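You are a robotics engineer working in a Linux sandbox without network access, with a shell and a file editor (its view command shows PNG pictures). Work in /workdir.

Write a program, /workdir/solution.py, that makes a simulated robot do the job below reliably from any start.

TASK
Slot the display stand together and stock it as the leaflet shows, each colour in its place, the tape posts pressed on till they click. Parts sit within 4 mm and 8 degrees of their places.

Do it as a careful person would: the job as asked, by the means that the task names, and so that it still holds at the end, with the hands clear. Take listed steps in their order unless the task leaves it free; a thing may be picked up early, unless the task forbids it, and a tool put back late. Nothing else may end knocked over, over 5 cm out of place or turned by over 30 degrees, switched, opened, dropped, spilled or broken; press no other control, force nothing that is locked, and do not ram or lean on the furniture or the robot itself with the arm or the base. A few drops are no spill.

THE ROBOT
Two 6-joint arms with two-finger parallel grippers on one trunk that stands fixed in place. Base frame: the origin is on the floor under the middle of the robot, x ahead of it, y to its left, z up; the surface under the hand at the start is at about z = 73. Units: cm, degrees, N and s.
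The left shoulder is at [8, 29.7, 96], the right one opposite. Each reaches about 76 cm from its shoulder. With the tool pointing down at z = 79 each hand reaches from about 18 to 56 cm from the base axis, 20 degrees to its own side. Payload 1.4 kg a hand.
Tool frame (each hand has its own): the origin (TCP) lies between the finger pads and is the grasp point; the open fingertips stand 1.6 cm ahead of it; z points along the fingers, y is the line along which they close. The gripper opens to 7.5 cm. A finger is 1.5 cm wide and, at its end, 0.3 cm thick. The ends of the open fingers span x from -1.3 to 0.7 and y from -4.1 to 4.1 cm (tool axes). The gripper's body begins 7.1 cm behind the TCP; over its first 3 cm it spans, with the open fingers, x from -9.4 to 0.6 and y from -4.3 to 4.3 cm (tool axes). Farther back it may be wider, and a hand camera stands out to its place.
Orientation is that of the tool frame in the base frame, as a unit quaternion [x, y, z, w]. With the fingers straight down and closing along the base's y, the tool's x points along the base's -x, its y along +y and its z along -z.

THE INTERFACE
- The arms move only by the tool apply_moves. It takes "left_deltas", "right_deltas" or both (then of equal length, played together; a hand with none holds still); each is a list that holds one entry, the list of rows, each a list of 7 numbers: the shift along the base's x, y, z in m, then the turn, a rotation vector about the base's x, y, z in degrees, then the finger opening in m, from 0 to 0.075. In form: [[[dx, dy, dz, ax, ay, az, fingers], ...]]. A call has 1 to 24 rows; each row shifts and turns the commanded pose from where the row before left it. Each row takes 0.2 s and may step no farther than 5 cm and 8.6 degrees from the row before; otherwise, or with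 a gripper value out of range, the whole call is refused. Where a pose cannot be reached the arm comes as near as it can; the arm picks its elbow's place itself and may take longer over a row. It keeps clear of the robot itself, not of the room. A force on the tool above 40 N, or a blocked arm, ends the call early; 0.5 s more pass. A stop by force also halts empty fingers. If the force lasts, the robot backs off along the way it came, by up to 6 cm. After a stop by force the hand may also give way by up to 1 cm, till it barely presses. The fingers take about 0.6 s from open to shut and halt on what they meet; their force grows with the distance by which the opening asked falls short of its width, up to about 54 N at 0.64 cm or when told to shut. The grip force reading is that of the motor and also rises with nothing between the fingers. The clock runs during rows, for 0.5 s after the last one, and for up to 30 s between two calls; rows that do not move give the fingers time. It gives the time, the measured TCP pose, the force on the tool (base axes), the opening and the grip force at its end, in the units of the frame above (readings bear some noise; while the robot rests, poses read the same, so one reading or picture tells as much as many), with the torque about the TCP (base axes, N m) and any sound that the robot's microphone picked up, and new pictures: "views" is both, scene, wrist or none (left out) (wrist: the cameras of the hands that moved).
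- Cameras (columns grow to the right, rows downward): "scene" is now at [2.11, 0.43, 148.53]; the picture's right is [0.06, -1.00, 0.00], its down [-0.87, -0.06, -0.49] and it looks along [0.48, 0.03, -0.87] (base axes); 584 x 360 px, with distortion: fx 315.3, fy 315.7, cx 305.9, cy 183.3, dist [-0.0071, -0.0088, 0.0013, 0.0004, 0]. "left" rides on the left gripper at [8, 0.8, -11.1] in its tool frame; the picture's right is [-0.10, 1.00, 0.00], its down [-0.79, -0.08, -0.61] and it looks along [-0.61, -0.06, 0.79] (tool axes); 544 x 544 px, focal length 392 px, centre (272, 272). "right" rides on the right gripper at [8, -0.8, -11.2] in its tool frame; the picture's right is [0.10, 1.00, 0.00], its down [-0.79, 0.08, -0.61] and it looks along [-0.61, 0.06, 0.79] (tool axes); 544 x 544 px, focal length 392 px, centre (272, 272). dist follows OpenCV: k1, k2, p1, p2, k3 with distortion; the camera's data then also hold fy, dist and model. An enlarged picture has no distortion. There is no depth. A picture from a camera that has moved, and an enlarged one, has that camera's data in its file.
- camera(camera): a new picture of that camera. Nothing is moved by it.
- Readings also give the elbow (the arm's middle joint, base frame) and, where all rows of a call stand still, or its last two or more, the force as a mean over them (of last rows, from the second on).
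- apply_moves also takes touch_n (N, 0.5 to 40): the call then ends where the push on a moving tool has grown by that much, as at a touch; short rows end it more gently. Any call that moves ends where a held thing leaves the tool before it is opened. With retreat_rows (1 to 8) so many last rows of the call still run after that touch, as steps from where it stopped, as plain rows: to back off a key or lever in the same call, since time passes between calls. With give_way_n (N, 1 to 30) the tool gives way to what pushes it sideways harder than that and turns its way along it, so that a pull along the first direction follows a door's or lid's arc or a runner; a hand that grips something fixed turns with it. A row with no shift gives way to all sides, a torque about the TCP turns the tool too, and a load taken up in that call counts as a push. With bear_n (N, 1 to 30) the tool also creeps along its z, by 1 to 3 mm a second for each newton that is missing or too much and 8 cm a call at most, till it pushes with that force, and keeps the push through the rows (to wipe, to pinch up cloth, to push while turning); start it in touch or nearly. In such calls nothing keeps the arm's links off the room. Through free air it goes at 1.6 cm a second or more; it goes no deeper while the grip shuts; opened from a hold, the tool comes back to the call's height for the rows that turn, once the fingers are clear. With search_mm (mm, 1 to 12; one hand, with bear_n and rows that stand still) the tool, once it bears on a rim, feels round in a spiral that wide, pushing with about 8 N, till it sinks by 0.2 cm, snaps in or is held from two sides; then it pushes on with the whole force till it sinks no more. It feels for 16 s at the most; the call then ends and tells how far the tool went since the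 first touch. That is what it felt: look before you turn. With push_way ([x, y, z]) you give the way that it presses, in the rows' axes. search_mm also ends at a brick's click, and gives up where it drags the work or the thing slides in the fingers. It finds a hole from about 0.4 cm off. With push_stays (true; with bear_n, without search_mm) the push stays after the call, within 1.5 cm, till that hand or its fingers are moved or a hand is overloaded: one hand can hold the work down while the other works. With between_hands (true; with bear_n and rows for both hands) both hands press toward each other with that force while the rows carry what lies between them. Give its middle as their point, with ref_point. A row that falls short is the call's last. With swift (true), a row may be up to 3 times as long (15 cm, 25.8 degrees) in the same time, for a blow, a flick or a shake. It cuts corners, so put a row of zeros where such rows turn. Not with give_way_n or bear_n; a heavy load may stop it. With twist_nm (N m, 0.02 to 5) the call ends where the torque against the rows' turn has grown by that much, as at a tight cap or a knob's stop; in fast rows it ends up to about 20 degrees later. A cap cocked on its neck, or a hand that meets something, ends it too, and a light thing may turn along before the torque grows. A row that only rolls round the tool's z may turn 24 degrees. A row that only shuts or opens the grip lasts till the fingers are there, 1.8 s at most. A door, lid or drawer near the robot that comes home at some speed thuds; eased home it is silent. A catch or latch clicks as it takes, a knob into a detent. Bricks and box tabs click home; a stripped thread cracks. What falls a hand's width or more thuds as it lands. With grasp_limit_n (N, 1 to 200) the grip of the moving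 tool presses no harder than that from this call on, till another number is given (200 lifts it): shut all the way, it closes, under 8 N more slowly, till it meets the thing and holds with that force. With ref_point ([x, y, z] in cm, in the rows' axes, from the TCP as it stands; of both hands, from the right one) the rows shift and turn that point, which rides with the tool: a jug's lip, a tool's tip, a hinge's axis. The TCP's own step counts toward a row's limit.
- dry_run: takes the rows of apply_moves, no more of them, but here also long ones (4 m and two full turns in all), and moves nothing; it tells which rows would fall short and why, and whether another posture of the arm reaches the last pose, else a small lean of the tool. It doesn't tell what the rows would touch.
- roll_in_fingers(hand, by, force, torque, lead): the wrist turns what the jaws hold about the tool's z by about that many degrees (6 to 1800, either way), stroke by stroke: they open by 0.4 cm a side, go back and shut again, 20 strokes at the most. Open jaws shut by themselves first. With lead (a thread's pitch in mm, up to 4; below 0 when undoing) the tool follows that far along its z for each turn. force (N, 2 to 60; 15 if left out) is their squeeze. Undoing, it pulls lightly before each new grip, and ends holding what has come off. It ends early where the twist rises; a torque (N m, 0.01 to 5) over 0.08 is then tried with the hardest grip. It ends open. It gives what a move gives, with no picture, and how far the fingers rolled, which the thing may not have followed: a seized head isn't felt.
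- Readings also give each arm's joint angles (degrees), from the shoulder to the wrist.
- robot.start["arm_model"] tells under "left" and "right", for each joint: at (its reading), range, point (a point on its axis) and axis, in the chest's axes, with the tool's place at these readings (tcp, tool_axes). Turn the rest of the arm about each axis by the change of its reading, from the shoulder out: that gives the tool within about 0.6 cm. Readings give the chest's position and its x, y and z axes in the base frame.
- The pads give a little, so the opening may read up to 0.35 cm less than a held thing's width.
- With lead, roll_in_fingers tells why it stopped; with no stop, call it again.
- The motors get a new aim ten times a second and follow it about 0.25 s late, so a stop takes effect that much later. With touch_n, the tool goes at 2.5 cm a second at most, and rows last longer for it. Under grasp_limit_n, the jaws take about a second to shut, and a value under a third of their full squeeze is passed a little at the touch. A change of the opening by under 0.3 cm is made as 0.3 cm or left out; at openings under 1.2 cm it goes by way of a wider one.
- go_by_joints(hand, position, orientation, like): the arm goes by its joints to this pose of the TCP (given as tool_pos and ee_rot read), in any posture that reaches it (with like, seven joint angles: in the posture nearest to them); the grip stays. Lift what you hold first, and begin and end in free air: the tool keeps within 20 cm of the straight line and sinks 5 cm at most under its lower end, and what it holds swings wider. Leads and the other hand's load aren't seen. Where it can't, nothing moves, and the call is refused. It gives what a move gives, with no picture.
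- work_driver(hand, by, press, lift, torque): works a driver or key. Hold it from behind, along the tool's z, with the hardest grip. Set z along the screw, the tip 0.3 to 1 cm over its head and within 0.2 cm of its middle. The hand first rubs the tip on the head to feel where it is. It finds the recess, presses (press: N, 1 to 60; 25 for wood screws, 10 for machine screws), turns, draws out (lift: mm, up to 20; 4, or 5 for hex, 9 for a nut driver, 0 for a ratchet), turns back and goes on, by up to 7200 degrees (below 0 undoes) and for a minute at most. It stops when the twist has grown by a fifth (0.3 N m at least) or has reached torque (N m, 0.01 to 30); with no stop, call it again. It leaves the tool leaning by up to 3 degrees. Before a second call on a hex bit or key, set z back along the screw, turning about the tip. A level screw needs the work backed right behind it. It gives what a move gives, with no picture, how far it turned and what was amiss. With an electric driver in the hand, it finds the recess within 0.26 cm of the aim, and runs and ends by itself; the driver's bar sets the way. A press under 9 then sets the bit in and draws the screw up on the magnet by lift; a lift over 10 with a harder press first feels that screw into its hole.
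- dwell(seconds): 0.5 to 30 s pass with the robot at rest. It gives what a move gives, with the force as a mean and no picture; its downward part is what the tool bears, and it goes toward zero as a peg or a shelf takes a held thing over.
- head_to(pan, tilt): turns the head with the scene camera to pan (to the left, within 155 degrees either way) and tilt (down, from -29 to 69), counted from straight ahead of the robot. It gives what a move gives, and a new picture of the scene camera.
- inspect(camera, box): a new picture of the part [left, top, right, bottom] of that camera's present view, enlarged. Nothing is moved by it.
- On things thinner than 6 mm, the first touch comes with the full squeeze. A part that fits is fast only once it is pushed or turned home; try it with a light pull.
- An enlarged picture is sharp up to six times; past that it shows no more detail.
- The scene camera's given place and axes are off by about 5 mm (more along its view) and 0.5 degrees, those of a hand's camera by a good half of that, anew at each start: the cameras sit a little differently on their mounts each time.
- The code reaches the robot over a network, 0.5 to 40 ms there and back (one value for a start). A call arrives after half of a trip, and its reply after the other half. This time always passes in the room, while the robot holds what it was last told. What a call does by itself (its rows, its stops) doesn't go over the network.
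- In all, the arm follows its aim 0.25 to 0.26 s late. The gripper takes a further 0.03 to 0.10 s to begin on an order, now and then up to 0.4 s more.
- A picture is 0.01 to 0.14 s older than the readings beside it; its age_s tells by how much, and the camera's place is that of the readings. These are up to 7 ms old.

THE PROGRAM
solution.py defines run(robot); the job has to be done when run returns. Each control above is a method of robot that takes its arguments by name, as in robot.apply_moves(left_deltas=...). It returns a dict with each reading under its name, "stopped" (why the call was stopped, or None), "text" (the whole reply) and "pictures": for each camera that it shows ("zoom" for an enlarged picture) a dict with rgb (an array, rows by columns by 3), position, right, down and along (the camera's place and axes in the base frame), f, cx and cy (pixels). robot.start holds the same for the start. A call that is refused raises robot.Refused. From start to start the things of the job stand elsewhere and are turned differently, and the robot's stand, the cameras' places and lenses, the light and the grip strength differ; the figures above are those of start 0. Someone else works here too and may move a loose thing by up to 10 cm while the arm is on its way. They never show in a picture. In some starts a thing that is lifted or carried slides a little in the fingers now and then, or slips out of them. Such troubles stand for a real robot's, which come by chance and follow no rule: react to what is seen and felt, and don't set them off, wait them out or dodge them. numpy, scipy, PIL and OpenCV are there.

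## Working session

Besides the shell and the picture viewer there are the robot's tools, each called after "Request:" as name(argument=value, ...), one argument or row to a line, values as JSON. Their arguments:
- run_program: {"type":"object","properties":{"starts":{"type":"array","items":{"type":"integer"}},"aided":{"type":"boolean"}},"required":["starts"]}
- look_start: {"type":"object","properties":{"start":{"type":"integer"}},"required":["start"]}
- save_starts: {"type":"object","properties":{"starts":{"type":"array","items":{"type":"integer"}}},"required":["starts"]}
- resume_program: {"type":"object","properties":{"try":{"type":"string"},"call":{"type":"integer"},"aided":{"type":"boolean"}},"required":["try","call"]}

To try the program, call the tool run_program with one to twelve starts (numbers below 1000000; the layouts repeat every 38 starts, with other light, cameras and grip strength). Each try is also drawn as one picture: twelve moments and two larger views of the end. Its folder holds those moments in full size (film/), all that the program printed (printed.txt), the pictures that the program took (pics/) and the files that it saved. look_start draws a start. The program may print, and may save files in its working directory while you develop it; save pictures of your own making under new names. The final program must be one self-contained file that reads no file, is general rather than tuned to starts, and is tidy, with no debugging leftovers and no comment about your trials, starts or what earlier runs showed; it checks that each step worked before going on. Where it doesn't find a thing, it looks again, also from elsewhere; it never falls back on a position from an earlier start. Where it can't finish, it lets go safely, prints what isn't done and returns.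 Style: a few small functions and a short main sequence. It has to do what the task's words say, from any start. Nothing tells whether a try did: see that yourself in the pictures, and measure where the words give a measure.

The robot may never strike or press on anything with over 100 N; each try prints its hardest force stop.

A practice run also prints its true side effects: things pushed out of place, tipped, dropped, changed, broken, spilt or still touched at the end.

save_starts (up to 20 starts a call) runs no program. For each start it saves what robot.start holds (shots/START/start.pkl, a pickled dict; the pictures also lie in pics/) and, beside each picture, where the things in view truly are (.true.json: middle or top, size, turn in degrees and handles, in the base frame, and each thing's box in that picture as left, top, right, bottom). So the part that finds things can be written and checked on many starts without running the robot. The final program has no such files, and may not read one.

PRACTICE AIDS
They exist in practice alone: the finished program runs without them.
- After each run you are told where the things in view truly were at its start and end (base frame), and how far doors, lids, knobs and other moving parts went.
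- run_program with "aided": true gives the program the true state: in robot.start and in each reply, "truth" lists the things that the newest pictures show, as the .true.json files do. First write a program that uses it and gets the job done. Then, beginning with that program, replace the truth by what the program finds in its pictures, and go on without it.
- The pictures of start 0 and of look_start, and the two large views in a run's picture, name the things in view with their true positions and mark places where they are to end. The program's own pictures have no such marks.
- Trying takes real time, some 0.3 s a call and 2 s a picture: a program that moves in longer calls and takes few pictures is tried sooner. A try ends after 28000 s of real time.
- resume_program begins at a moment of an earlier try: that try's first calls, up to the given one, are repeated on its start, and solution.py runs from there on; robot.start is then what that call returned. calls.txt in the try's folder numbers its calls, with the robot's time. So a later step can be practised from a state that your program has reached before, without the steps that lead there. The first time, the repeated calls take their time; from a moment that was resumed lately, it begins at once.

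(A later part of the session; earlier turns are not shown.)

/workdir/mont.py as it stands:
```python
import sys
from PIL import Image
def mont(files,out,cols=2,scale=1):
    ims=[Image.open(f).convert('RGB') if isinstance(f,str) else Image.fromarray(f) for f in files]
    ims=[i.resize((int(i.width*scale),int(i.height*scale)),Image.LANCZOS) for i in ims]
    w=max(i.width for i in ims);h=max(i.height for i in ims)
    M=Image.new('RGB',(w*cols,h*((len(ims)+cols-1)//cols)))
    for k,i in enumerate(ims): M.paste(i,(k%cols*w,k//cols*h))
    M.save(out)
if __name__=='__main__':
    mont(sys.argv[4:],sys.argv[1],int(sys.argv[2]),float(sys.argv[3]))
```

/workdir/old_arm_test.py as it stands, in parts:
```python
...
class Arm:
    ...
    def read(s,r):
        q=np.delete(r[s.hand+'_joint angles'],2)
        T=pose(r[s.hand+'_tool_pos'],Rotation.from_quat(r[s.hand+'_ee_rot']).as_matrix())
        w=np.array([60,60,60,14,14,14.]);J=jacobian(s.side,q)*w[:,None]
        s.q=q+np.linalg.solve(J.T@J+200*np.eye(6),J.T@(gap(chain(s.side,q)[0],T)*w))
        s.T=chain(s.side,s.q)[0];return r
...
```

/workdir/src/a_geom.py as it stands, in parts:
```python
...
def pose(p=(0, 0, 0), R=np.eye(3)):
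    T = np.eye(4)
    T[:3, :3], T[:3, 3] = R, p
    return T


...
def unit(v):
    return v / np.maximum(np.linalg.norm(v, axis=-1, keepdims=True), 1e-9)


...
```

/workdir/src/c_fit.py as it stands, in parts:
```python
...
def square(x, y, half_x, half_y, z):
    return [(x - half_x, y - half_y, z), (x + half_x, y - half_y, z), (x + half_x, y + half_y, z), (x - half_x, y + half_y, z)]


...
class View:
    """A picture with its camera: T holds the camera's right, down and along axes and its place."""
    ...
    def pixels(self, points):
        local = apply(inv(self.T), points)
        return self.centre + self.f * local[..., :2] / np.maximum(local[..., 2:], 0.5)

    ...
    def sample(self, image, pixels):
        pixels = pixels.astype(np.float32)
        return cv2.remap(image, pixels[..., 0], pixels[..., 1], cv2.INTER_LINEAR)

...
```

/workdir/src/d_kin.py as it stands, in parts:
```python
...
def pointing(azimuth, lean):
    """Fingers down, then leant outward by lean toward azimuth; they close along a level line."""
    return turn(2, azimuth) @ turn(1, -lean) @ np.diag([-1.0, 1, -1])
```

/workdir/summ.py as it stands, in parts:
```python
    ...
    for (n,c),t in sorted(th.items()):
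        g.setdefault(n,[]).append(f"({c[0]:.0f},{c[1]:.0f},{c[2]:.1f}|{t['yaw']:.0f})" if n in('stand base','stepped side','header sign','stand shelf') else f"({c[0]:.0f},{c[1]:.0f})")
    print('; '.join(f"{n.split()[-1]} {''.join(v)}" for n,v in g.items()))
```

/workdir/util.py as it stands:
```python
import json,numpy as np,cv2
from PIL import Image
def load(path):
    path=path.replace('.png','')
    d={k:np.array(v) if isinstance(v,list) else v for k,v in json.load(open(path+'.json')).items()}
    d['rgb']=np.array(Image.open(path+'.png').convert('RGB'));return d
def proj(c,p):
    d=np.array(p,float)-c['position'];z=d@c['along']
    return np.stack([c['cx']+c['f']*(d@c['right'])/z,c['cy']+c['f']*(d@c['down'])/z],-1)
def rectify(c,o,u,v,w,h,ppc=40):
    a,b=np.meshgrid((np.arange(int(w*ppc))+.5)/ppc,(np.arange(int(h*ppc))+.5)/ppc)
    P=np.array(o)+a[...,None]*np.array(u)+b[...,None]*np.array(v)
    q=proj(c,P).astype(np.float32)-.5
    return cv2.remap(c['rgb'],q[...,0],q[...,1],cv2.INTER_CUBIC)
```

View /workdir/pics/m.png

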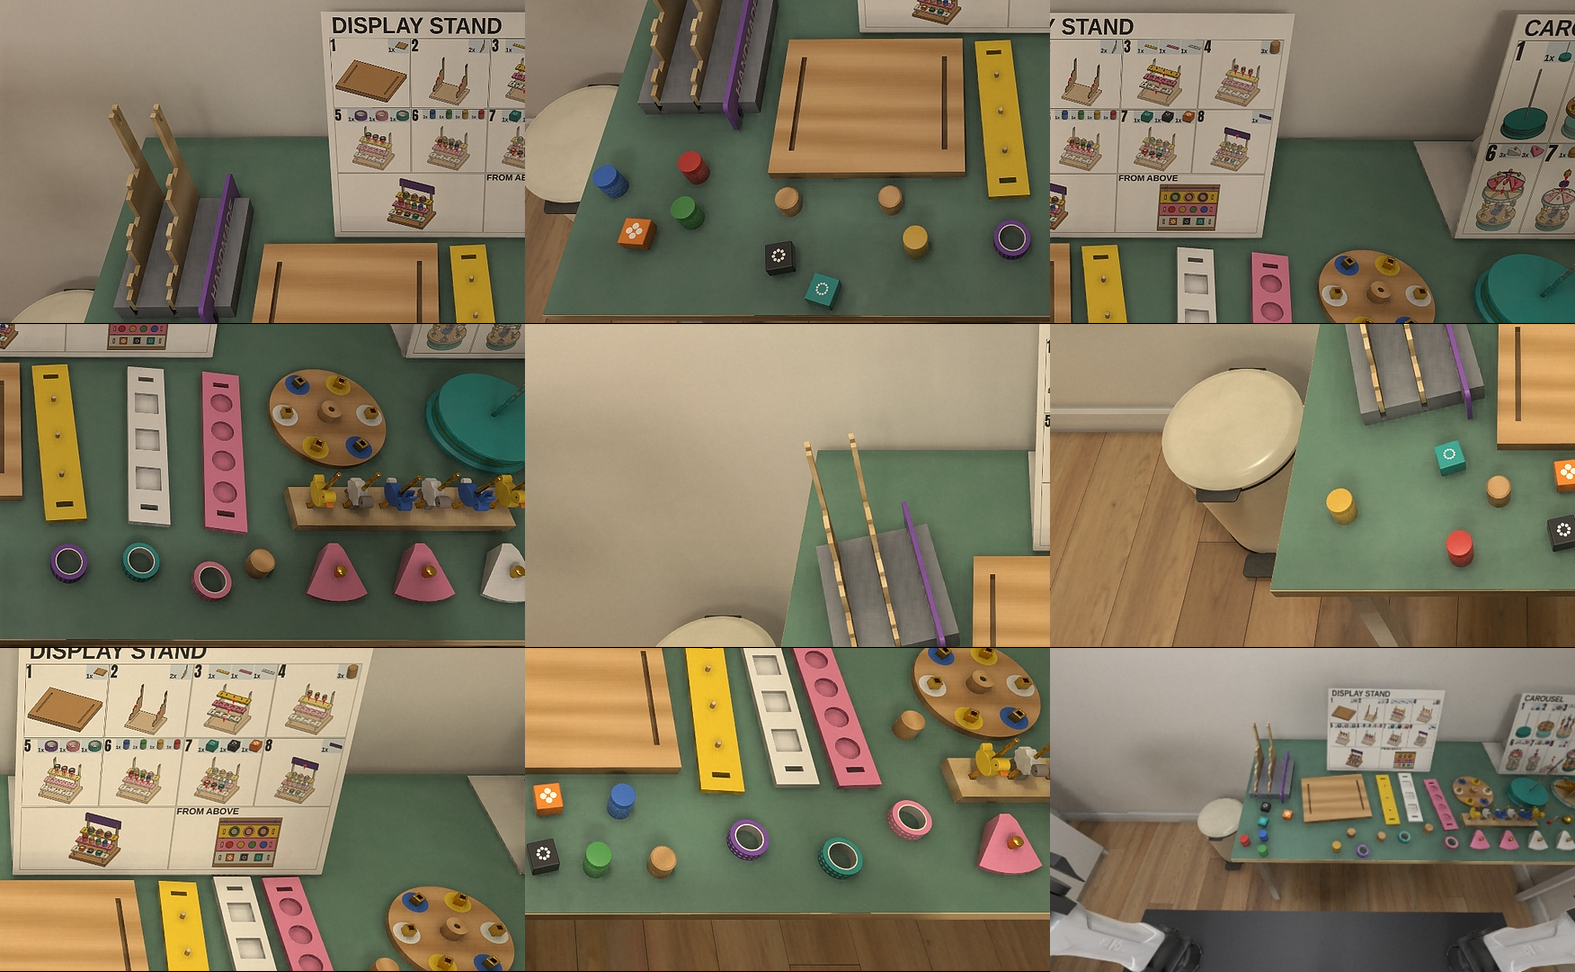

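```bash
cd /workdir && cat > t10.py <<'E'
exec(open('dev.py').read())
for s in (3,5,8,14,21,27,29,30,32,37):
    vs=[View(load(f)) for f in sorted(glob.glob(f'runs/014_start{s}/pics/*zoom.png'))]
    tr=pickle.load(open(f'runs/014_start{s}/truth.pkl','rb'))
    def col(ps):
        out=[]
        for v in vs:
            px=v.pixels(np.array(ps))[None];ok=v.sample(v.free,px)[0]>0
            out+=list(v.sample(v.rgb,px)[0][ok])
        return np.median(out,0) if out else np.zeros(3)
    b=[t for t in tr if t['name']=='stand base'][0]['centre']
    mat=col([[b[0]-x,b[1]+y,73] for x in range(12,26,2) for y in range(-30,30,3)])
    o=[f'{s} mat {mat.astype(int)}']
    g=np.array([90,120,95])/mat
    rows={}
    for t in tr:
        c=np.array(t['centre']);c[2]=t['foot_top_z'][1];n=t['name'].split()[-1]
        R=rot(Z,t['yaw'])
        if n in('side','sign'):continue
        if n=='shelf': c[2]=74
        ps={'base':square(0,0,4,4,0),'shelf':square(0,0,7.9,1.9,0),'roll':[rot(Z,a)@X*1.85 for a in range(0,360,30)],'stamp':square(0,0,1.15,1.15,0),'jar':square(0,0,.5,.5,0)}[n]
        rows.setdefault(n,[]).append(tuple(int(k) for k in col(c+np.array(ps)@R.T)*g))
    print(o[0],' '.join(f'{n} {sorted(v)}'.replace(', ',',') for n,v in rows.items()))
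E
python3 t10.py
```

```text
3 mat [72 95 82] base [(190,149,88)] shelf [(216,132,143),(217,186,49),(222,224,195)] roll [(60,72,65),(71,103,86),(105,102,88)] stamp [(63,73,62),(64,100,79),(166,132,51)] jar [(86,145,87),(162,140,68),(164,81,67)]
5 mat [82 96 76] base [(187,154,94)] shelf [(134,92,94),(173,185,160),(196,180,50)] roll [(87,121,100),(95,104,104),(124,116,100)] stamp [(72,98,82),(73,100,79),(127,117,82)] jar [(87,163,85),(191,76,63),(200,173,74)]
8 mat [76 91 73] base [(187,151,90)] shelf [(213,131,146),(214,188,49),(220,226,200)] roll [(57,137,121),(101,77,126),(183,117,125)] stamp [(62,136,119),(66,75,67),(158,117,52)] jar [(82,151,77),(190,70,58),(213,182,77)]
14 mat [ 88 111  95] base [(170,140,87)] shelf [(173,110,119),(199,204,180),(202,177,45)] roll [(64,129,112),(79,84,93),(111,92,86)] stamp [(44,50,45),(57,144,127),(168,107,44)] jar [(74,141,73),(166,66,55),(188,160,67)]
21 mat [81 98 77] base [(192,156,89)] shelf [(221,139,151),(225,201,51),(235,246,216)] roll [(53,141,123),(114,88,140),(190,121,129)] stamp [(70,85,71),(76,134,112),(155,124,69)] jar [(79,150,74),(201,73,59),(225,195,78)]
27 mat [ 89 103  78] base [(190,161,97)] shelf [(210,136,152),(213,194,51),(217,233,208)] roll [(60,152,135),(110,78,141),(186,125,133)] stamp [(43,48,42),(43,117,101),(168,107,36)] jar [(94,174,92),(190,85,72),(197,175,89)]
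29 mat [79 95 77] base [(183,149,90)] shelf [(203,127,140),(207,183,50),(210,220,194)] roll [(68,149,132),(82,93,90),(207,135,147)] stamp [(55,65,56),(69,131,112),(158,121,49)] jar [(74,143,71),(198,72,60),(211,180,70)]
30 mat [101 120  93] base [(187,158,97)] shelf [(132,107,102),(133,144,122),(201,185,45)] roll [(66,109,84),(82,110,86),(83,96,95)] stamp [(60,62,57),(64,144,123),(201,141,69)] jar [(84,159,80),(198,88,75),(210,183,74)]
32 mat [ 81 100  81] base [(184,154,94)] shelf [(192,118,127),(217,225,198),(218,193,47)] roll [(66,90,70),(77,90,68),(83,96,96)] stamp [(66,81,68),(73,121,96),(140,125,74)] jar [(80,151,77),(190,77,63),(200,175,74)]
37 mat [ 95 115  87] base [(175,143,85)] shelf [(195,122,136),(203,179,45),(205,213,191)] roll [(65,92,77),(75,79,78),(116,98,89)] stamp [(42,42,37),(46,117,103),(97,68,34)] jar [(82,152,81),(138,115,40),(172,65,53)]
```

```bash
cd /workdir && cat > solution.py <<'E'
import pickle
for f in ['a_geom','c_fit','d_kin']: exec(open(f'/workdir/src/{f}.py').read())
def run(robot):
    for h,s in (('left',1),('right',-1)):
        T=pose([26,25*s,100],pointing(0,45))
        robot.go_by_joints(hand=h,position=T[:3,3],orientation=Rotation.from_matrix(T[:3,:3]).as_quat())
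        for w in (.075,.04,.02,0):
            r=robot.apply_moves(**{h+'_deltas':[[[0,0,0,0,0,0,w]]*4]},views='wrist')
            z=robot.inspect(camera=h,box=[122,122,422,422])
            if w<.03: z=robot.inspect(camera=h,box=[215,190,335,310])
            pickle.dump({k:v for k,v in r.items() if k!='pictures'},open(f'{h}{w}.pkl','wb'))
    print(r['text']);print(r.keys(),r['pictures'][h].keys())
E
```

```text
(no output)
```

Request:
run_program(
  starts=[0,1],
)

```text
start 0: the program ran to its end; ended at 15 s after 22 calls; force stops 0; side effects: none; picture: runs/015_start0/film.png
truly, at the start (base frame, cm): stand base middle [51.5, 4.5, 73.9], turned -90.0 degrees; stepped side middle [54.2, 33.3, 83.5], turned -78.0 degrees; stepped side middle [55.2, 28.4, 83.5], turned -78.0 degrees; header sign middle [55.7, 23.4, 76.4], turned 12.0 degrees; stand shelf middle [49.2, -18.9, 73.5], turned 0.0 degrees; stand shelf middle [51.2, -29.0, 73.5], turned 0.0 degrees; stand shelf middle [50.0, -11.7, 74.0], turned 0.0 degrees; washi tape roll middle [29.3, -19.4, 73.7], turned 96.0 degrees; flower stamp middle [36.9, 17.1, 74.2], turned -78.0 degrees; washi tape roll middle [36.2, 1.3, 73.7], turned -30.0 degrees; flower stamp middle [31.9, 36.0, 74.2], turned -134.0 degrees; washi tape roll middle [29.3, -0.8, 73.7], turned 86.0 degrees; flower stamp middle [29.6, 14.6, 74.2], turned 106.0 degrees; glitter jar middle [30.1, 23.4, 74.9], turned 114.0 degrees; glitter jar middle [33.1, 29.2, 74.9], turned -94.0 degrees; glitter jar middle [31.1, 7.6, 74.9], turned 176.0 degrees
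truly, at the end (base frame, cm): stand base middle [51.5, 4.5, 73.9], turned -90.0 degrees; stepped side middle [54.2, 33.3, 83.5], turned -78.0 degrees; stepped side middle [55.2, 28.4, 83.5], turned -78.0 degrees; header sign middle [55.7, 23.4, 76.4], turned 12.0 degrees; stand shelf middle [49.2, -18.9, 73.5], turned 0.0 degrees; stand shelf middle [51.2, -29.0, 73.5], turned 0.0 degrees; stand shelf middle [50.0, -11.7, 74.0], turned 0.0 degrees; washi tape roll middle [29.3, -19.4, 73.7], turned 96.0 degrees; flower stamp middle [36.9, 17.1, 74.2], turned -78.0 degrees; washi tape roll middle [36.2, 1.3, 73.7], turned -30.0 degrees; flower stamp middle [31.9, 36.0, 74.2], turned -134.0 degrees; washi tape roll middle [29.3, -0.8, 73.7], turned 86.0 degrees; flower stamp middle [29.6, 14.6, 74.2], turned 106.0 degrees; glitter jar middle [30.1, 23.4, 74.9], turned 114.0 degrees; glitter jar middle [33.1, 29.2, 74.9], turned -94.0 degrees; glitter jar middle [31.1, 7.6, 74.9], turned 176.0 degrees
clock: 15.2
left_tool_pos: [25.79, 25.05, 100.23]
left_ee_rot: [0.003, 0.925, -0.002, 0.38]
left_wrist_force: [0.5, 0.4, 1.2]
left_mean force: [-0.34, 0.4, 1.85]
left_moment: [0.02, 0.11, -0.05]
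left_grip_width: 0.0
left_finger_force: 41.7
left_joint angles: [23.5, -46.4, 0.0, 135.4, 48.7, 106.0, 16.9]
left_elbow: [-9.71, 36.8, 114.2]
right_tool_pos: [25.86, -24.81, 100.29]
right_ee_rot: [0.0, 0.925, 0.006, 0.381]
right_wrist_force: [0.3, 2.4, 3.4]
right_mean force: [-0.23, 1.61, 2.86]
right_moment: [0.03, 0.1, 0.0]
right_grip_width: 0.0
right_finger_force: 41.4
right_joint angles: [23.9, -46.3, 0.0, 135.4, 48.5, 106.0, 17.7]
right_elbow: [-9.59, -36.89, 114.19]
right joints allow a turn about the tool's z of: [110.0, -150.0]
chest position: [0.0, 0.0, 96.01]
chest axes: [[1.0, 0.0, 0.0], [0.0, 1.0, 0.0], [0.0, 0.0, 1.0]]
head pan, tilt: [3.7, 61.0]
dict_keys(['stopped', 'text', 'clock', 'left_tool_pos', 'left_ee_rot', 'left_wrist_force', 'left_mean force', 'left_moment', 'left_grip_width', 'left_finger_force', 'left_joint angles', 'left_elbow', 'right_tool_pos', 'right_ee_rot', 'right_wrist_force', 'right_mean force', 'right_moment', 'right_grip_width', 'right_finger_force', 'right_joint angles', 'right_elbow', "right joints allow a turn about the tool's z of", 'chest position', 'chest axes', 'head pan, tilt', 'pictures']) dict_keys(['position', 'right', 'down', 'along', 'f', 'cx', 'cy', 'age_s', 'rgb'])

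start 1: the program ran to its end; ended at 15 s after 22 calls; force stops 0; side effects: none; picture: runs/015_start1/film.png
truly, at the start (base frame, cm): stand base middle [55.6, -5.3, 73.9], turned -90.0 degrees; stepped side middle [65.2, 22.9, 83.5], turned -85.0 degrees; stepped side middle [65.6, 17.9, 83.5], turned -85.0 degrees; header sign middle [65.5, 12.9, 76.4], turned 5.0 degrees; stand shelf middle [54.6, -32.3, 73.5], turned 0.0 degrees; stand shelf middle [50.4, -41.0, 73.5], turned 4.0 degrees; stand shelf middle [55.9, -22.3, 74.0], turned 0.0 degrees; washi tape roll middle [38.2, -21.7, 73.7], turned -176.0 degrees; flower stamp middle [40.2, 5.0, 74.2], turned -65.0 degrees; washi tape roll middle [41.0, -15.5, 73.7], turned -91.0 degrees; flower stamp middle [48.6, 10.8, 74.2], turned 95.0 degrees; washi tape roll middle [32.9, -43.4, 73.7], turned -168.0 degrees; flower stamp middle [40.7, 10.3, 74.2], turned -77.0 degrees; glitter jar middle [46.2, 16.2, 74.9], turned 23.0 degrees; glitter jar middle [40.9, -8.2, 74.9], turned 82.0 degrees; glitter jar middle [35.5, 13.1, 74.9], turned -120.0 degrees
truly, at the end (base frame, cm): stand base middle [55.6, -5.3, 73.9], turned -90.0 degrees; stepped side middle [65.2, 22.9, 83.5], turned -85.0 degrees; stepped side middle [65.6, 17.9, 83.5], turned -85.0 degrees; header sign middle [65.5, 12.9, 76.4], turned 5.0 degrees; stand shelf middle [54.6, -32.3, 73.5], turned 0.0 degrees; stand shelf middle [50.4, -41.0, 73.5], turned 4.0 degrees; stand shelf middle [55.9, -22.3, 74.0], turned 0.0 degrees; washi tape roll middle [38.2, -21.7, 73.7], turned -176.0 degrees; flower stamp middle [40.2, 5.0, 74.2], turned -65.0 degrees; washi tape roll middle [41.0, -15.5, 73.7], turned -91.0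 degrees; flower stamp middle [48.6, 10.8, 74.2], turned 95.0 degrees; washi tape roll middle [32.9, -43.4, 73.7], turned -168.0 degrees; flower stamp middle [40.7, 10.3, 74.2], turned -77.0 degrees; glitter jar middle [46.2, 16.2, 74.9], turned 23.0 degrees; glitter jar middle [40.9, -8.2, 74.9], turned 82.0 degrees; glitter jar middle [35.5, 13.1, 74.9], turned -120.0 degrees
clock: 14.8
left_tool_pos: [25.76, 24.8, 100.2]
left_ee_rot: [0.0, 0.925, -0.006, 0.379]
left_wrist_force: [-0.1, -1.8, 2.2]
left_mean force: [-0.59, -2.07, 2.24]
left_moment: [0.0, 0.1, 0.04]
left_grip_width: 0.0
left_finger_force: 43.3
left_joint angles: [24.0, -46.3, 0.0, 135.4, 48.7, 105.9, 17.8]
left_elbow: [-9.62, 36.88, 114.2]
right_tool_pos: [25.86, -24.87, 100.37]
right_ee_rot: [0.003, 0.924, 0.005, 0.382]
right_wrist_force: [2.1, -1.5, 3.3]
right_mean force: [1.41, -1.61, 3.17]
right_moment: [0.04, 0.08, 0.04]
right_grip_width: 0.0
right_finger_force: 43.5
right_joint angles: [23.8, -46.3, 0.0, 135.2, 48.6, 106.2, 17.9]
right_elbow: [-9.58, -36.88, 114.21]
right joints allow a turn about the tool's z of: [110.0, -150.0]
chest position: [-0.0, -0.01, 95.99]
chest axes: [[1.0, 0.0, 0.0], [0.0, 1.0, 0.0], [0.0, 0.0, 1.0]]
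head pan, tilt: [-3.8, 53.3]
dict_keys(['stopped', 'text', 'clock', 'left_tool_pos', 'left_ee_rot', 'left_wrist_force', 'left_mean force', 'left_moment', 'left_grip_width', 'left_finger_force', 'left_joint angles', 'left_elbow', 'right_tool_pos', 'right_ee_rot', 'right_wrist_force', 'right_mean force', 'right_moment', 'right_grip_width', 'right_finger_force', 'right_joint angles', 'right_elbow', "right joints allow a turn about the tool's z of", 'chest position', 'chest axes', 'head pan, tilt', 'pictures']) dict_keys(['position', 'right', 'down', 'along', 'f', 'cx', 'cy', 'age_s', 'rgb'])
```

```bash
cd /workdir && ls runs/015_start0/pics | grep png | tr '\n' ' '; P=runs/015_start0/pics; python3 mont.py pics/m.png 3 1 $P/002_left.png $P/005_zoom.png $P/008_zoom.png $P/009_left.png $P/010_zoom.png $P/011_zoom.png
```

```text
000_left.png 000_right.png 000_scene.png 002_left.png 003_zoom.png 004_left.png 005_zoom.png 006_left.png 008_zoom.png 009_zoom.png 010_left.png 011_zoom.png 012_zoom.png 014_right.png 015_zoom.png 016_right.png 018_zoom.png 019_right.png 020_zoom.png 021_zoom.png 022_right.png 023_zoom.png 024_zoom.png Traceback (most recent call last):
  File "/workdir/mont.py", line 11, in <module>
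    mont(sys.argv[4:],sys.argv[1],int(sys.argv[2]),float(sys.argv[3]))
    ~~~~^^^^^^^^^^^^^^^^^^^^^^^^^^^^^^^^^^^^^^^^^^^^^^^^^^^^^^^^^^^^^^
  File "/workdir/mont.py", line 4, in mont
    ims=[Image.open(f).convert('RGB') if isinstance(f,str) else Image.fromarray(f) for f in files]
         ~~~~~~~~~~^^^
    fp = builtins.open(filename, "rb")
FileNotFoundError: [Errno 2] No such file or directory: 'runs/015_start0/pics/009_left.png'
```

View /workdir/pics/m.png

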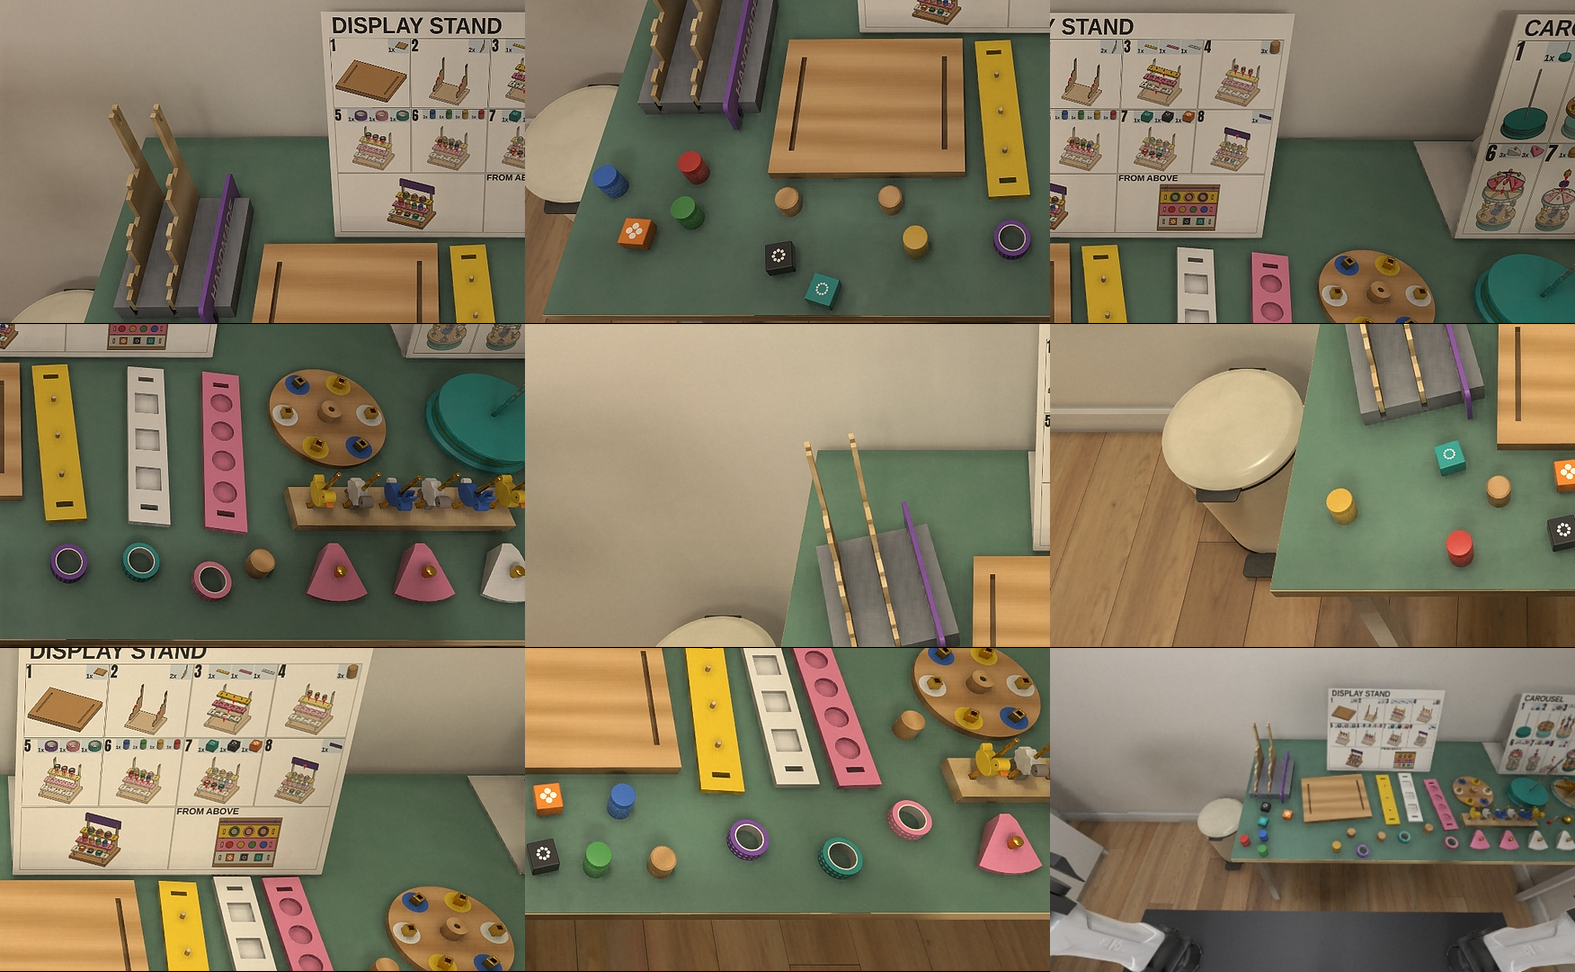

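```bash
cd /workdir && P=runs/015_start0/pics; python3 mont.py pics/m.png 3 1 $P/002_left.png $P/005_zoom.png $P/009_zoom.png $P/010_left.png $P/012_zoom.png $P/021_zoom.png
```

```text
(no output)
```

View /workdir/pics/m.png

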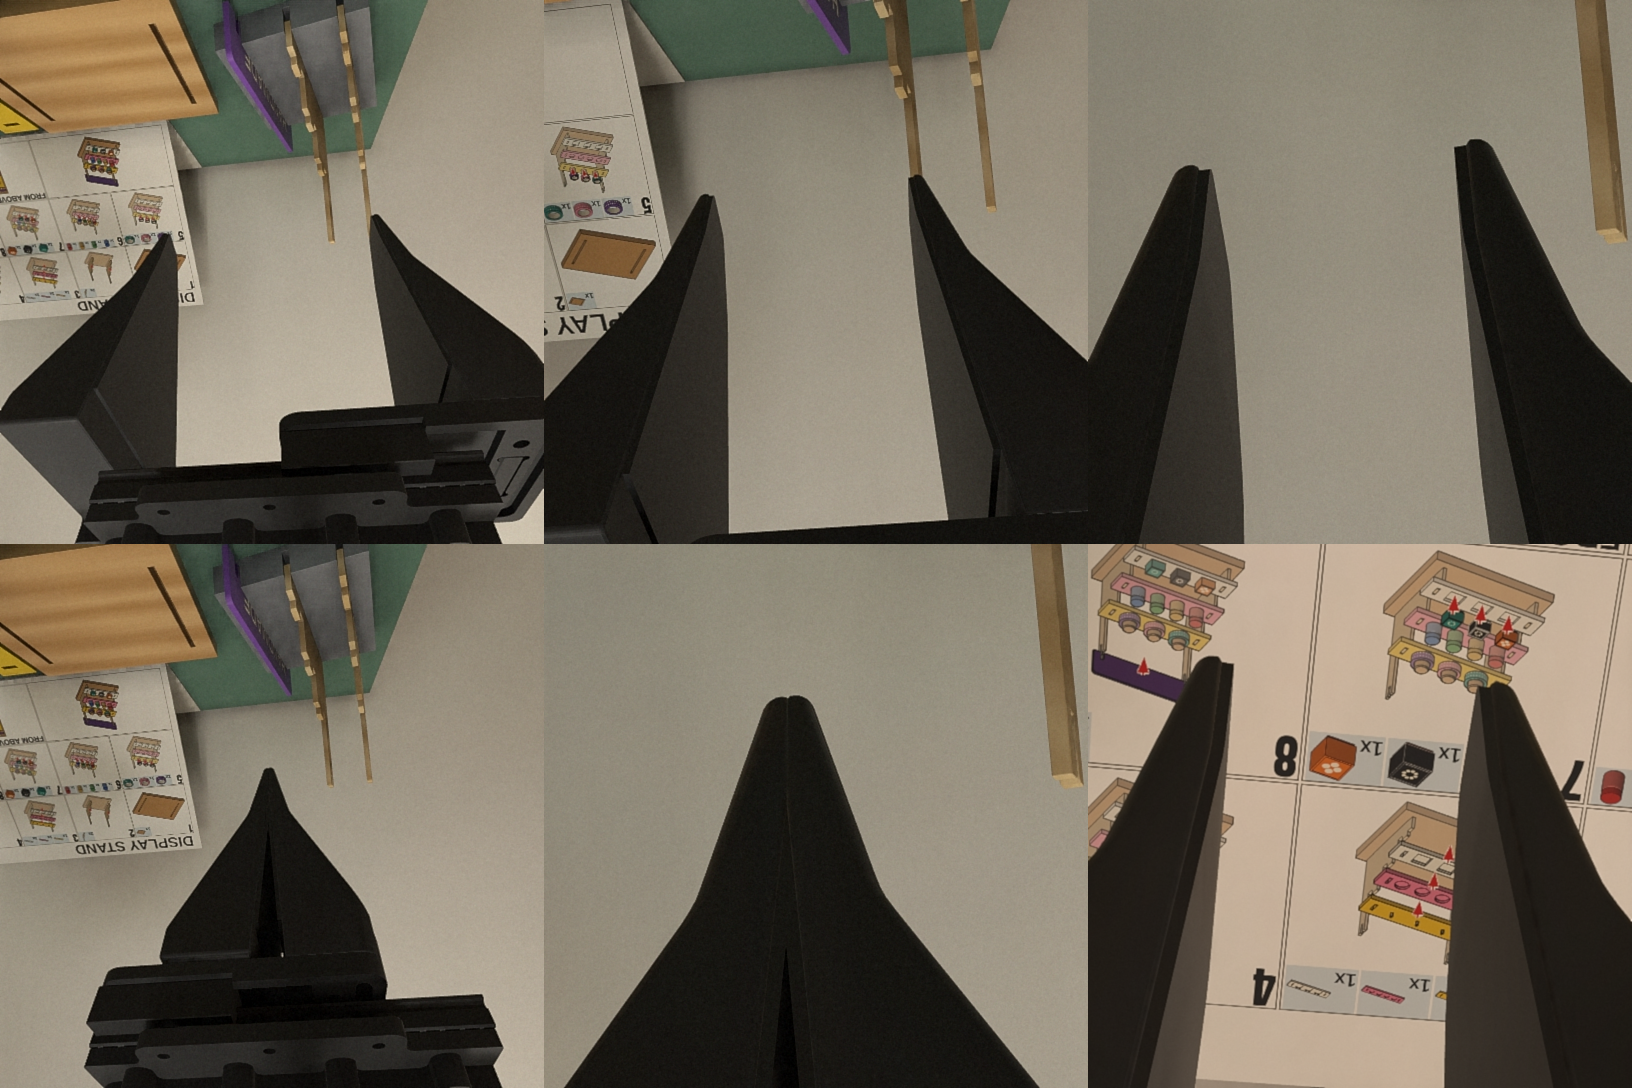

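```bash
cd /workdir && cat > t11.py <<'E'
exec(open('dev.py').read())
from scipy.optimize import least_squares
data=[]
for s in (0,1):
  for h in ('left','right'):
    fs=sorted(glob.glob(f'runs/015_start{s}/pics/0*_{h}.png'))[1:]
    zs=sorted(glob.glob(f'runs/015_start{s}/pics/0*_zoom.png'));zs=zs[:6] if h=='left' else zs[6:]
    for w,f,z in zip((.075,.04,.02,0),fs,(zs[0],zs[1],zs[2],zs[4])):
        r=pickle.load(open(f'runs/015_start{s}/{h}{w}.pkl','rb'))
        T=pose(r[h+'_tool_pos'],Rotation.from_quat(r[h+'_ee_rot']).as_matrix())
        for g in (f,z):
            v=View(load(g));v.T=inv(T)@v.T
            data.append((s*2+(h=='right'),r[h+'_grip_width'],v))
print([round(d[1],2) for d in data[::2]]);print(data[0][2].T,data[8][2].T)
from scipy.ndimage import distance_transform_edt as edt
sd=[]
for c,w,v in data:
    g=v.rgb.mean(2);m=(g<75).astype(np.uint8);m=cv2.morphologyEx(m,cv2.MORPH_OPEN,np.ones((3,3)))
    n,l=cv2.connectedComponents(m);keep=np.isin(l,[k for k in set(l[-1]) if k])
    sd.append(cv2.GaussianBlur((edt(~keep)-edt(keep)).astype(np.float32),(0,0),1))
V0=np.array([[.5,.28,1.5],[.5,.75,-.6],[.5,2.6,-4.3],[.5,0,1.6],[-.9,0,1.6],[-6,0,-4.3]])
from scipy.ndimage import map_coordinates as mc
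def res(p):
    V=V0+p[:18].reshape(6,3)*np.array([[1,1,1]]*3+[[1,0,1]]*3);off=p[18:].reshape(4,3);out=[p[:18]*.7,off.ravel()*3,off.mean(0)*100]
    for (c,w,v),d in zip(data,sd):
        for sg in(1,-1):
            W=V*[1,sg,1]+[0,sg*w/2,0]+off[c]
            for a,b in((0,1),(1,2),(3,4),(4,5)):
                if a>=3 and w<3:continue
                if a<3 and w>5: continue
                t=np.linspace(.12,.88,8)[:,None];px=v.pixels(W[a]+t*(W[b]-W[a]))
                ok=(px.min(1)>2)&(px.max(1)<541)
                out.append(mc(d,px.T[::-1],order=1,mode='nearest')*ok*392/v.f)
    return np.concatenate(out)
p=np.zeros(30)
for fs in(8,3,1,.5): p=least_squares(res,p,loss='cauchy',f_scale=fs,diff_step=None,x_scale=.1).x
print(V0+p[:18].reshape(6,3),p[18:].reshape(4,3),np.median(abs(res(p))))
V=V0+p[:18].reshape(6,3)*np.array([[1,1,1]]*3+[[1,0,1]]*3);ims=[]
for k in(0,3,7,8,11,13):
    c,w,v=data[k];im=v.rgb.astype(np.uint8).copy()
    for sg in(1,-1):
        W=V*[1,sg,1]+[0,sg*w/2,0]+p[18:].reshape(4,3)[c]
        for a,b in((0,1),(1,2),(3,4),(4,5)): cv2.line(im,*[tuple(np.rint(v.pixels(W[i])).astype(int)) for i in(a,b)],(255,0,0),1)
    ims.append(im)
mont(ims,'pics/m.png',3,.8)
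E
python3 t11.py
```

```text
[7.5, 4.0, 2.0, 0.0, 7.5, 4.0, 2.0, 0.0, 7.5, 4.0, 2.0, 0.0, 7.5, 4.0, 2.0, 0.0]
[[ -0.1   -0.79  -0.61   7.96]
 [  1.    -0.08  -0.06   0.95]
 [ -0.    -0.61   0.79 -11.21]
 [  0.     0.     0.     1.  ]] [[  0.1   -0.79  -0.61   7.96]
 [  1.     0.08   0.06  -0.79]
 [ -0.    -0.61   0.79 -11.11]
 [  0.     0.     0.     1.  ]]
[[ 0.65  0.11  1.41]
 [ 0.6   0.63 -1.36]
 [ 0.56  1.9  -4.3 ]
 [ 0.12 -0.    1.51]
 [-0.89  0.    1.51]
 [-4.67  0.   -3.73]] [[ 0.19  0.14 -0.21]
 [ 0.37 -0.05 -0.16]
 [ 0.44 -0.1  -0.03]
 [ 0.55 -0.03 -0.52]] 0.7647761702537537
```

View /workdir/pics/m.png

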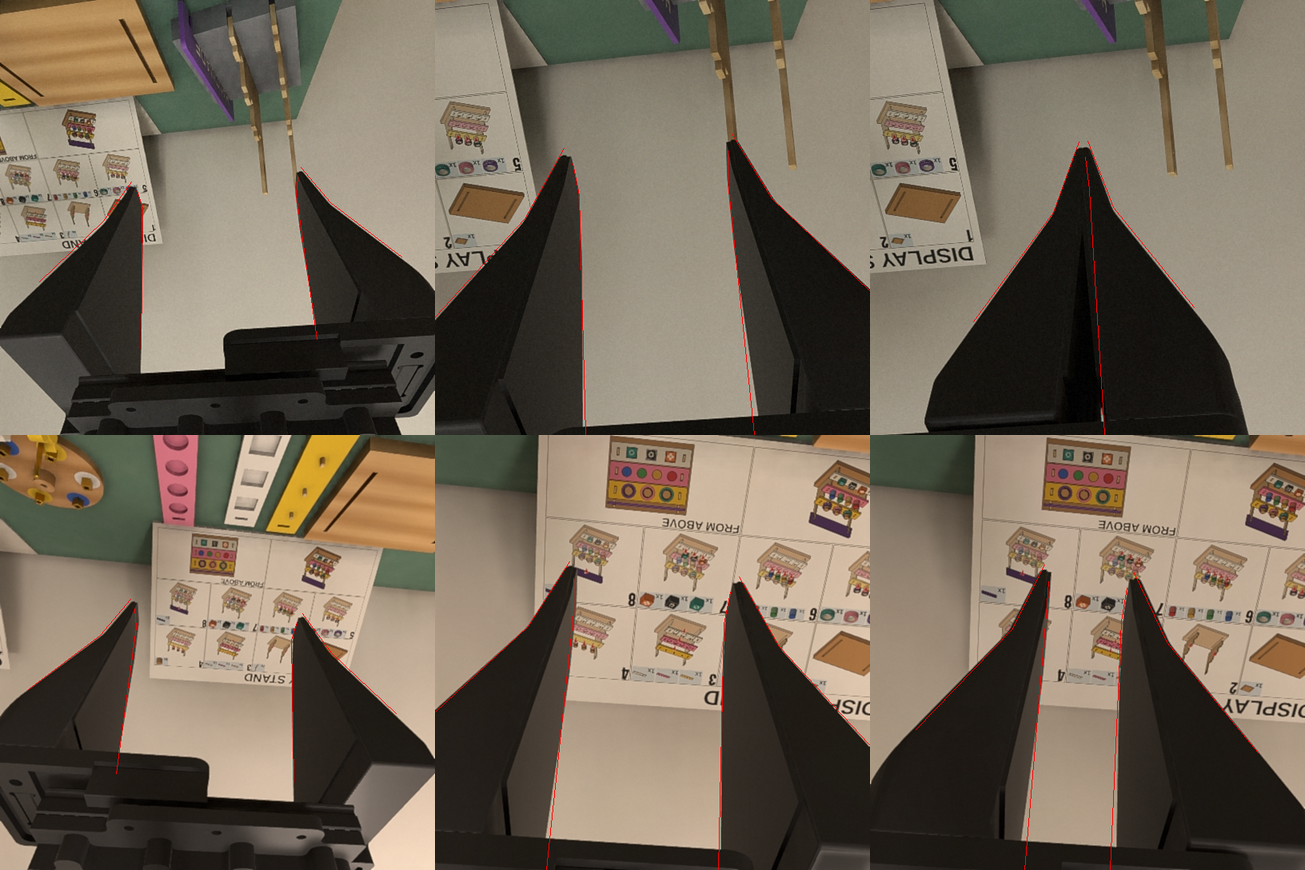

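```bash
cd /workdir && cat > t12.py <<'E'
exec(open('dev.py').read())
def tips(v,w,tip):
    out=[]
    for sg in(-1,1):
        c=v.pixels(np.array([tip[0],sg*(w/2+tip[1]),tip[2]]));k=v.f/392
        u,t=np.meshgrid(np.arange(-25,25,.25)*k,np.arange(-25,25,.25)*k);px=np.dstack([u,t])+c
        g=v.sample(v.rgb.max(2),px);dark=np.percentile(g[-40:],8)
        m=cv2.morphologyEx((g<dark+.4*(np.median(g[:40])-dark)).astype(np.uint8),cv2.MORPH_OPEN,np.ones((5,5)))
        n,l=cv2.connectedComponents(m);ids=l[-1][l[-1]>0]
        if not len(ids): return None
        r,cc=np.nonzero(l==np.bincount(ids).argmax());top=r<=r.min()+8
        out.append(px[r[top],cc[top]].mean(0))
    return np.array(out)
def solve(v,px,w,yt):
    rays=unit(np.c_[(px-v.centre)/v.f,[1,1]]@v.T[:3,:3].T)
    s=np.linalg.lstsq(np.c_[-rays[0],rays[1]],[0,w+2*yt,0],rcond=None)[0]
    return v.T[:3,3]+(s[:,None]*rays).mean(0),np.c_[-rays[0],rays[1]]@s-[0,w+2*yt,0]
for h in('left','right'):
    O=[]
    for s in range(38):
        r=pickle.load(open(f'shots/{s}/start.pkl','rb'))
        T=pose(r[h+'_tool_pos'],Rotation.from_quat(r[h+'_ee_rot']).as_matrix())
        v=View(r['pictures'][h]);v.T=inv(T)@v.T
        px=tips(v,r[h+'_grip_width'],(.5,.15,1.6))
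        if px is not None: O.append(np.r_[np.concatenate(solve(v,px,r[h+'_grip_width'],.17)),v.T[:3,3]])
    O=np.array(O);med=np.median(O,0);print(h,len(O),med,1.48*np.median(abs(O-med),0))
    print(O[:12])
for s in (0,1):
  for h in ('left','right'):
    zs=sorted(glob.glob(f'runs/015_start{s}/pics/0*_zoom.png'));zs=zs[:6] if h=='left' else zs[6:]
    for w,z in zip((.075,.04,.02),(zs[0],zs[1],zs[2])):
        r=pickle.load(open(f'runs/015_start{s}/{h}{w}.pkl','rb'))
        T=pose(r[h+'_tool_pos'],Rotation.from_quat(r[h+'_ee_rot']).as_matrix())
        v=View(load(z));v.T=inv(T)@v.T
        px=tips(v,w*100,(.5,.15,1.6));print(s,h,w,solve(v,px,w*100,.17),v.T[:3,3])
E
python3 t12.py
```

```text
left 38 [  0.58  -0.     1.37   0.01  -0.     0.01   8.03   0.76 -11.21] [0.31 0.19 0.3  0.04 0.   0.02 0.18 0.13 0.03]
[[  0.52   0.11   1.42   0.06  -0.     0.03   8.03   0.95 -11.18]
 [  0.8   -0.1    1.54   0.05  -0.     0.03   7.98   0.63 -11.2 ]
 [  0.67  -0.34   1.61  -0.03  -0.    -0.02   8.19   0.81 -11.23]
 [  0.95  -0.2    0.98  -0.03  -0.    -0.02   8.12   0.67 -11.22]
 [  0.58  -0.03   0.81   0.01  -0.     0.01   7.83   0.76 -11.22]
 [  0.5    0.25   1.22   0.03  -0.     0.02   8.09   0.97 -11.21]
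 [  0.62  -0.06   1.76   0.01  -0.     0.01   8.15   0.74 -11.24]
 [  0.85  -0.11   1.29   0.01  -0.     0.     7.96   0.97 -11.25]
 [  0.2   -0.27   1.55   0.    -0.     0.     7.92   0.56 -11.24]
 [  0.95  -0.05   1.18  -0.11  -0.    -0.06   8.17   0.71 -11.21]
 [  0.6   -0.06   1.61   0.    -0.     0.     8.05   0.63 -11.18]
 [  1.45  -0.03   0.31  -0.16  -0.    -0.09   8.11   0.94 -11.17]]
right 38 [  0.68   0.02   1.39  -0.01  -0.    -0.     8.    -0.77 -11.17] [0.31 0.3  0.41 0.05 0.   0.03 0.06 0.04 0.01]
[[  1.32  -0.23   1.01  -0.65  -0.07  -0.35   7.96  -0.79 -11.17]
 [  0.27  -0.23   2.17   0.03  -0.     0.02   8.09  -0.75 -11.18]
 [  0.67   0.1    1.05   0.    -0.     0.     7.97  -0.77 -11.15]
 [  0.86   0.29   1.66  -0.01  -0.    -0.     8.05  -0.72 -11.17]
 [  1.59   0.18   0.14   0.31  -0.02   0.18   8.05  -0.83 -11.17]
 [  1.7   -0.41   0.33  -0.52  -0.04  -0.28   7.94  -0.78 -11.16]
 [  0.34   0.2    1.84   0.02  -0.     0.01   7.99  -0.74 -11.2 ]
 [  0.39   0.22   1.28   0.02  -0.     0.01   7.95  -0.85 -11.18]
 [  1.32  -0.57   0.9   -0.69  -0.08  -0.38   8.06  -0.77 -11.16]
 [  0.1    0.39   3.1   -1.09  -0.2   -0.58   7.99  -0.69 -11.17]
 [  1.21  -0.56   1.38  -0.5   -0.04  -0.27   8.06  -0.76 -11.15]
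 [  0.66  -0.1    1.14  -0.04  -0.    -0.02   7.95  -0.79 -11.16]]
0 left 0.075 (array([0.52, 0.08, 1.3 ]), array([ 0.01, -0.  ,  0.01])) [  7.96   0.95 -11.21]
0 left 0.04 (array([0.47, 0.12, 1.41]), array([ 0.03, -0.  ,  0.02])) [  7.97   0.96 -11.22]
0 left 0.02 (array([0.44, 0.11, 1.46]), array([ 0.01, -0.  ,  0.01])) [  7.97   0.97 -11.2 ]
0 right 0.075 (array([0.64, 0.02, 1.59]), array([-0.06, -0.  , -0.04])) [  7.96  -0.79 -11.11]
0 right 0.04 (array([0.57, 0.01, 1.7 ]), array([-0.04, -0.  , -0.02])) [  7.94  -0.79 -11.13]
0 right 0.02 (array([ 2.08, -0.4 , -0.97]), array([-0.01, -0.  , -0.01])) [  7.94  -0.78 -11.12]
1 left 0.075 (array([ 0.77, -0.1 ,  1.51]), array([ 0.04, -0.  ,  0.02])) [  7.94   0.65 -11.22]
1 left 0.04 (array([ 0.74, -0.12,  1.58]), array([ 0.02, -0.  ,  0.01])) [  7.95   0.61 -11.15]
1 left 0.02 (array([ 0.76, -0.1 ,  1.58]), array([ 0.02, -0.  ,  0.01])) [  7.97   0.66 -11.16]
1 right 0.075 (array([0.82, 0.02, 1.12]), array([-0.01, -0.  , -0.  ])) [  8.03  -0.77 -11.2 ]
1 right 0.04 (array([ 0.8 , -0.01,  1.15]), array([-0.01, -0.  , -0.  ])) [  8.05  -0.8  -11.18]
1 right 0.02 (array([0.73, 0.01, 1.26]), array([-0.01, -0.  , -0.01])) [  8.03  -0.79 -11.2 ]
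```

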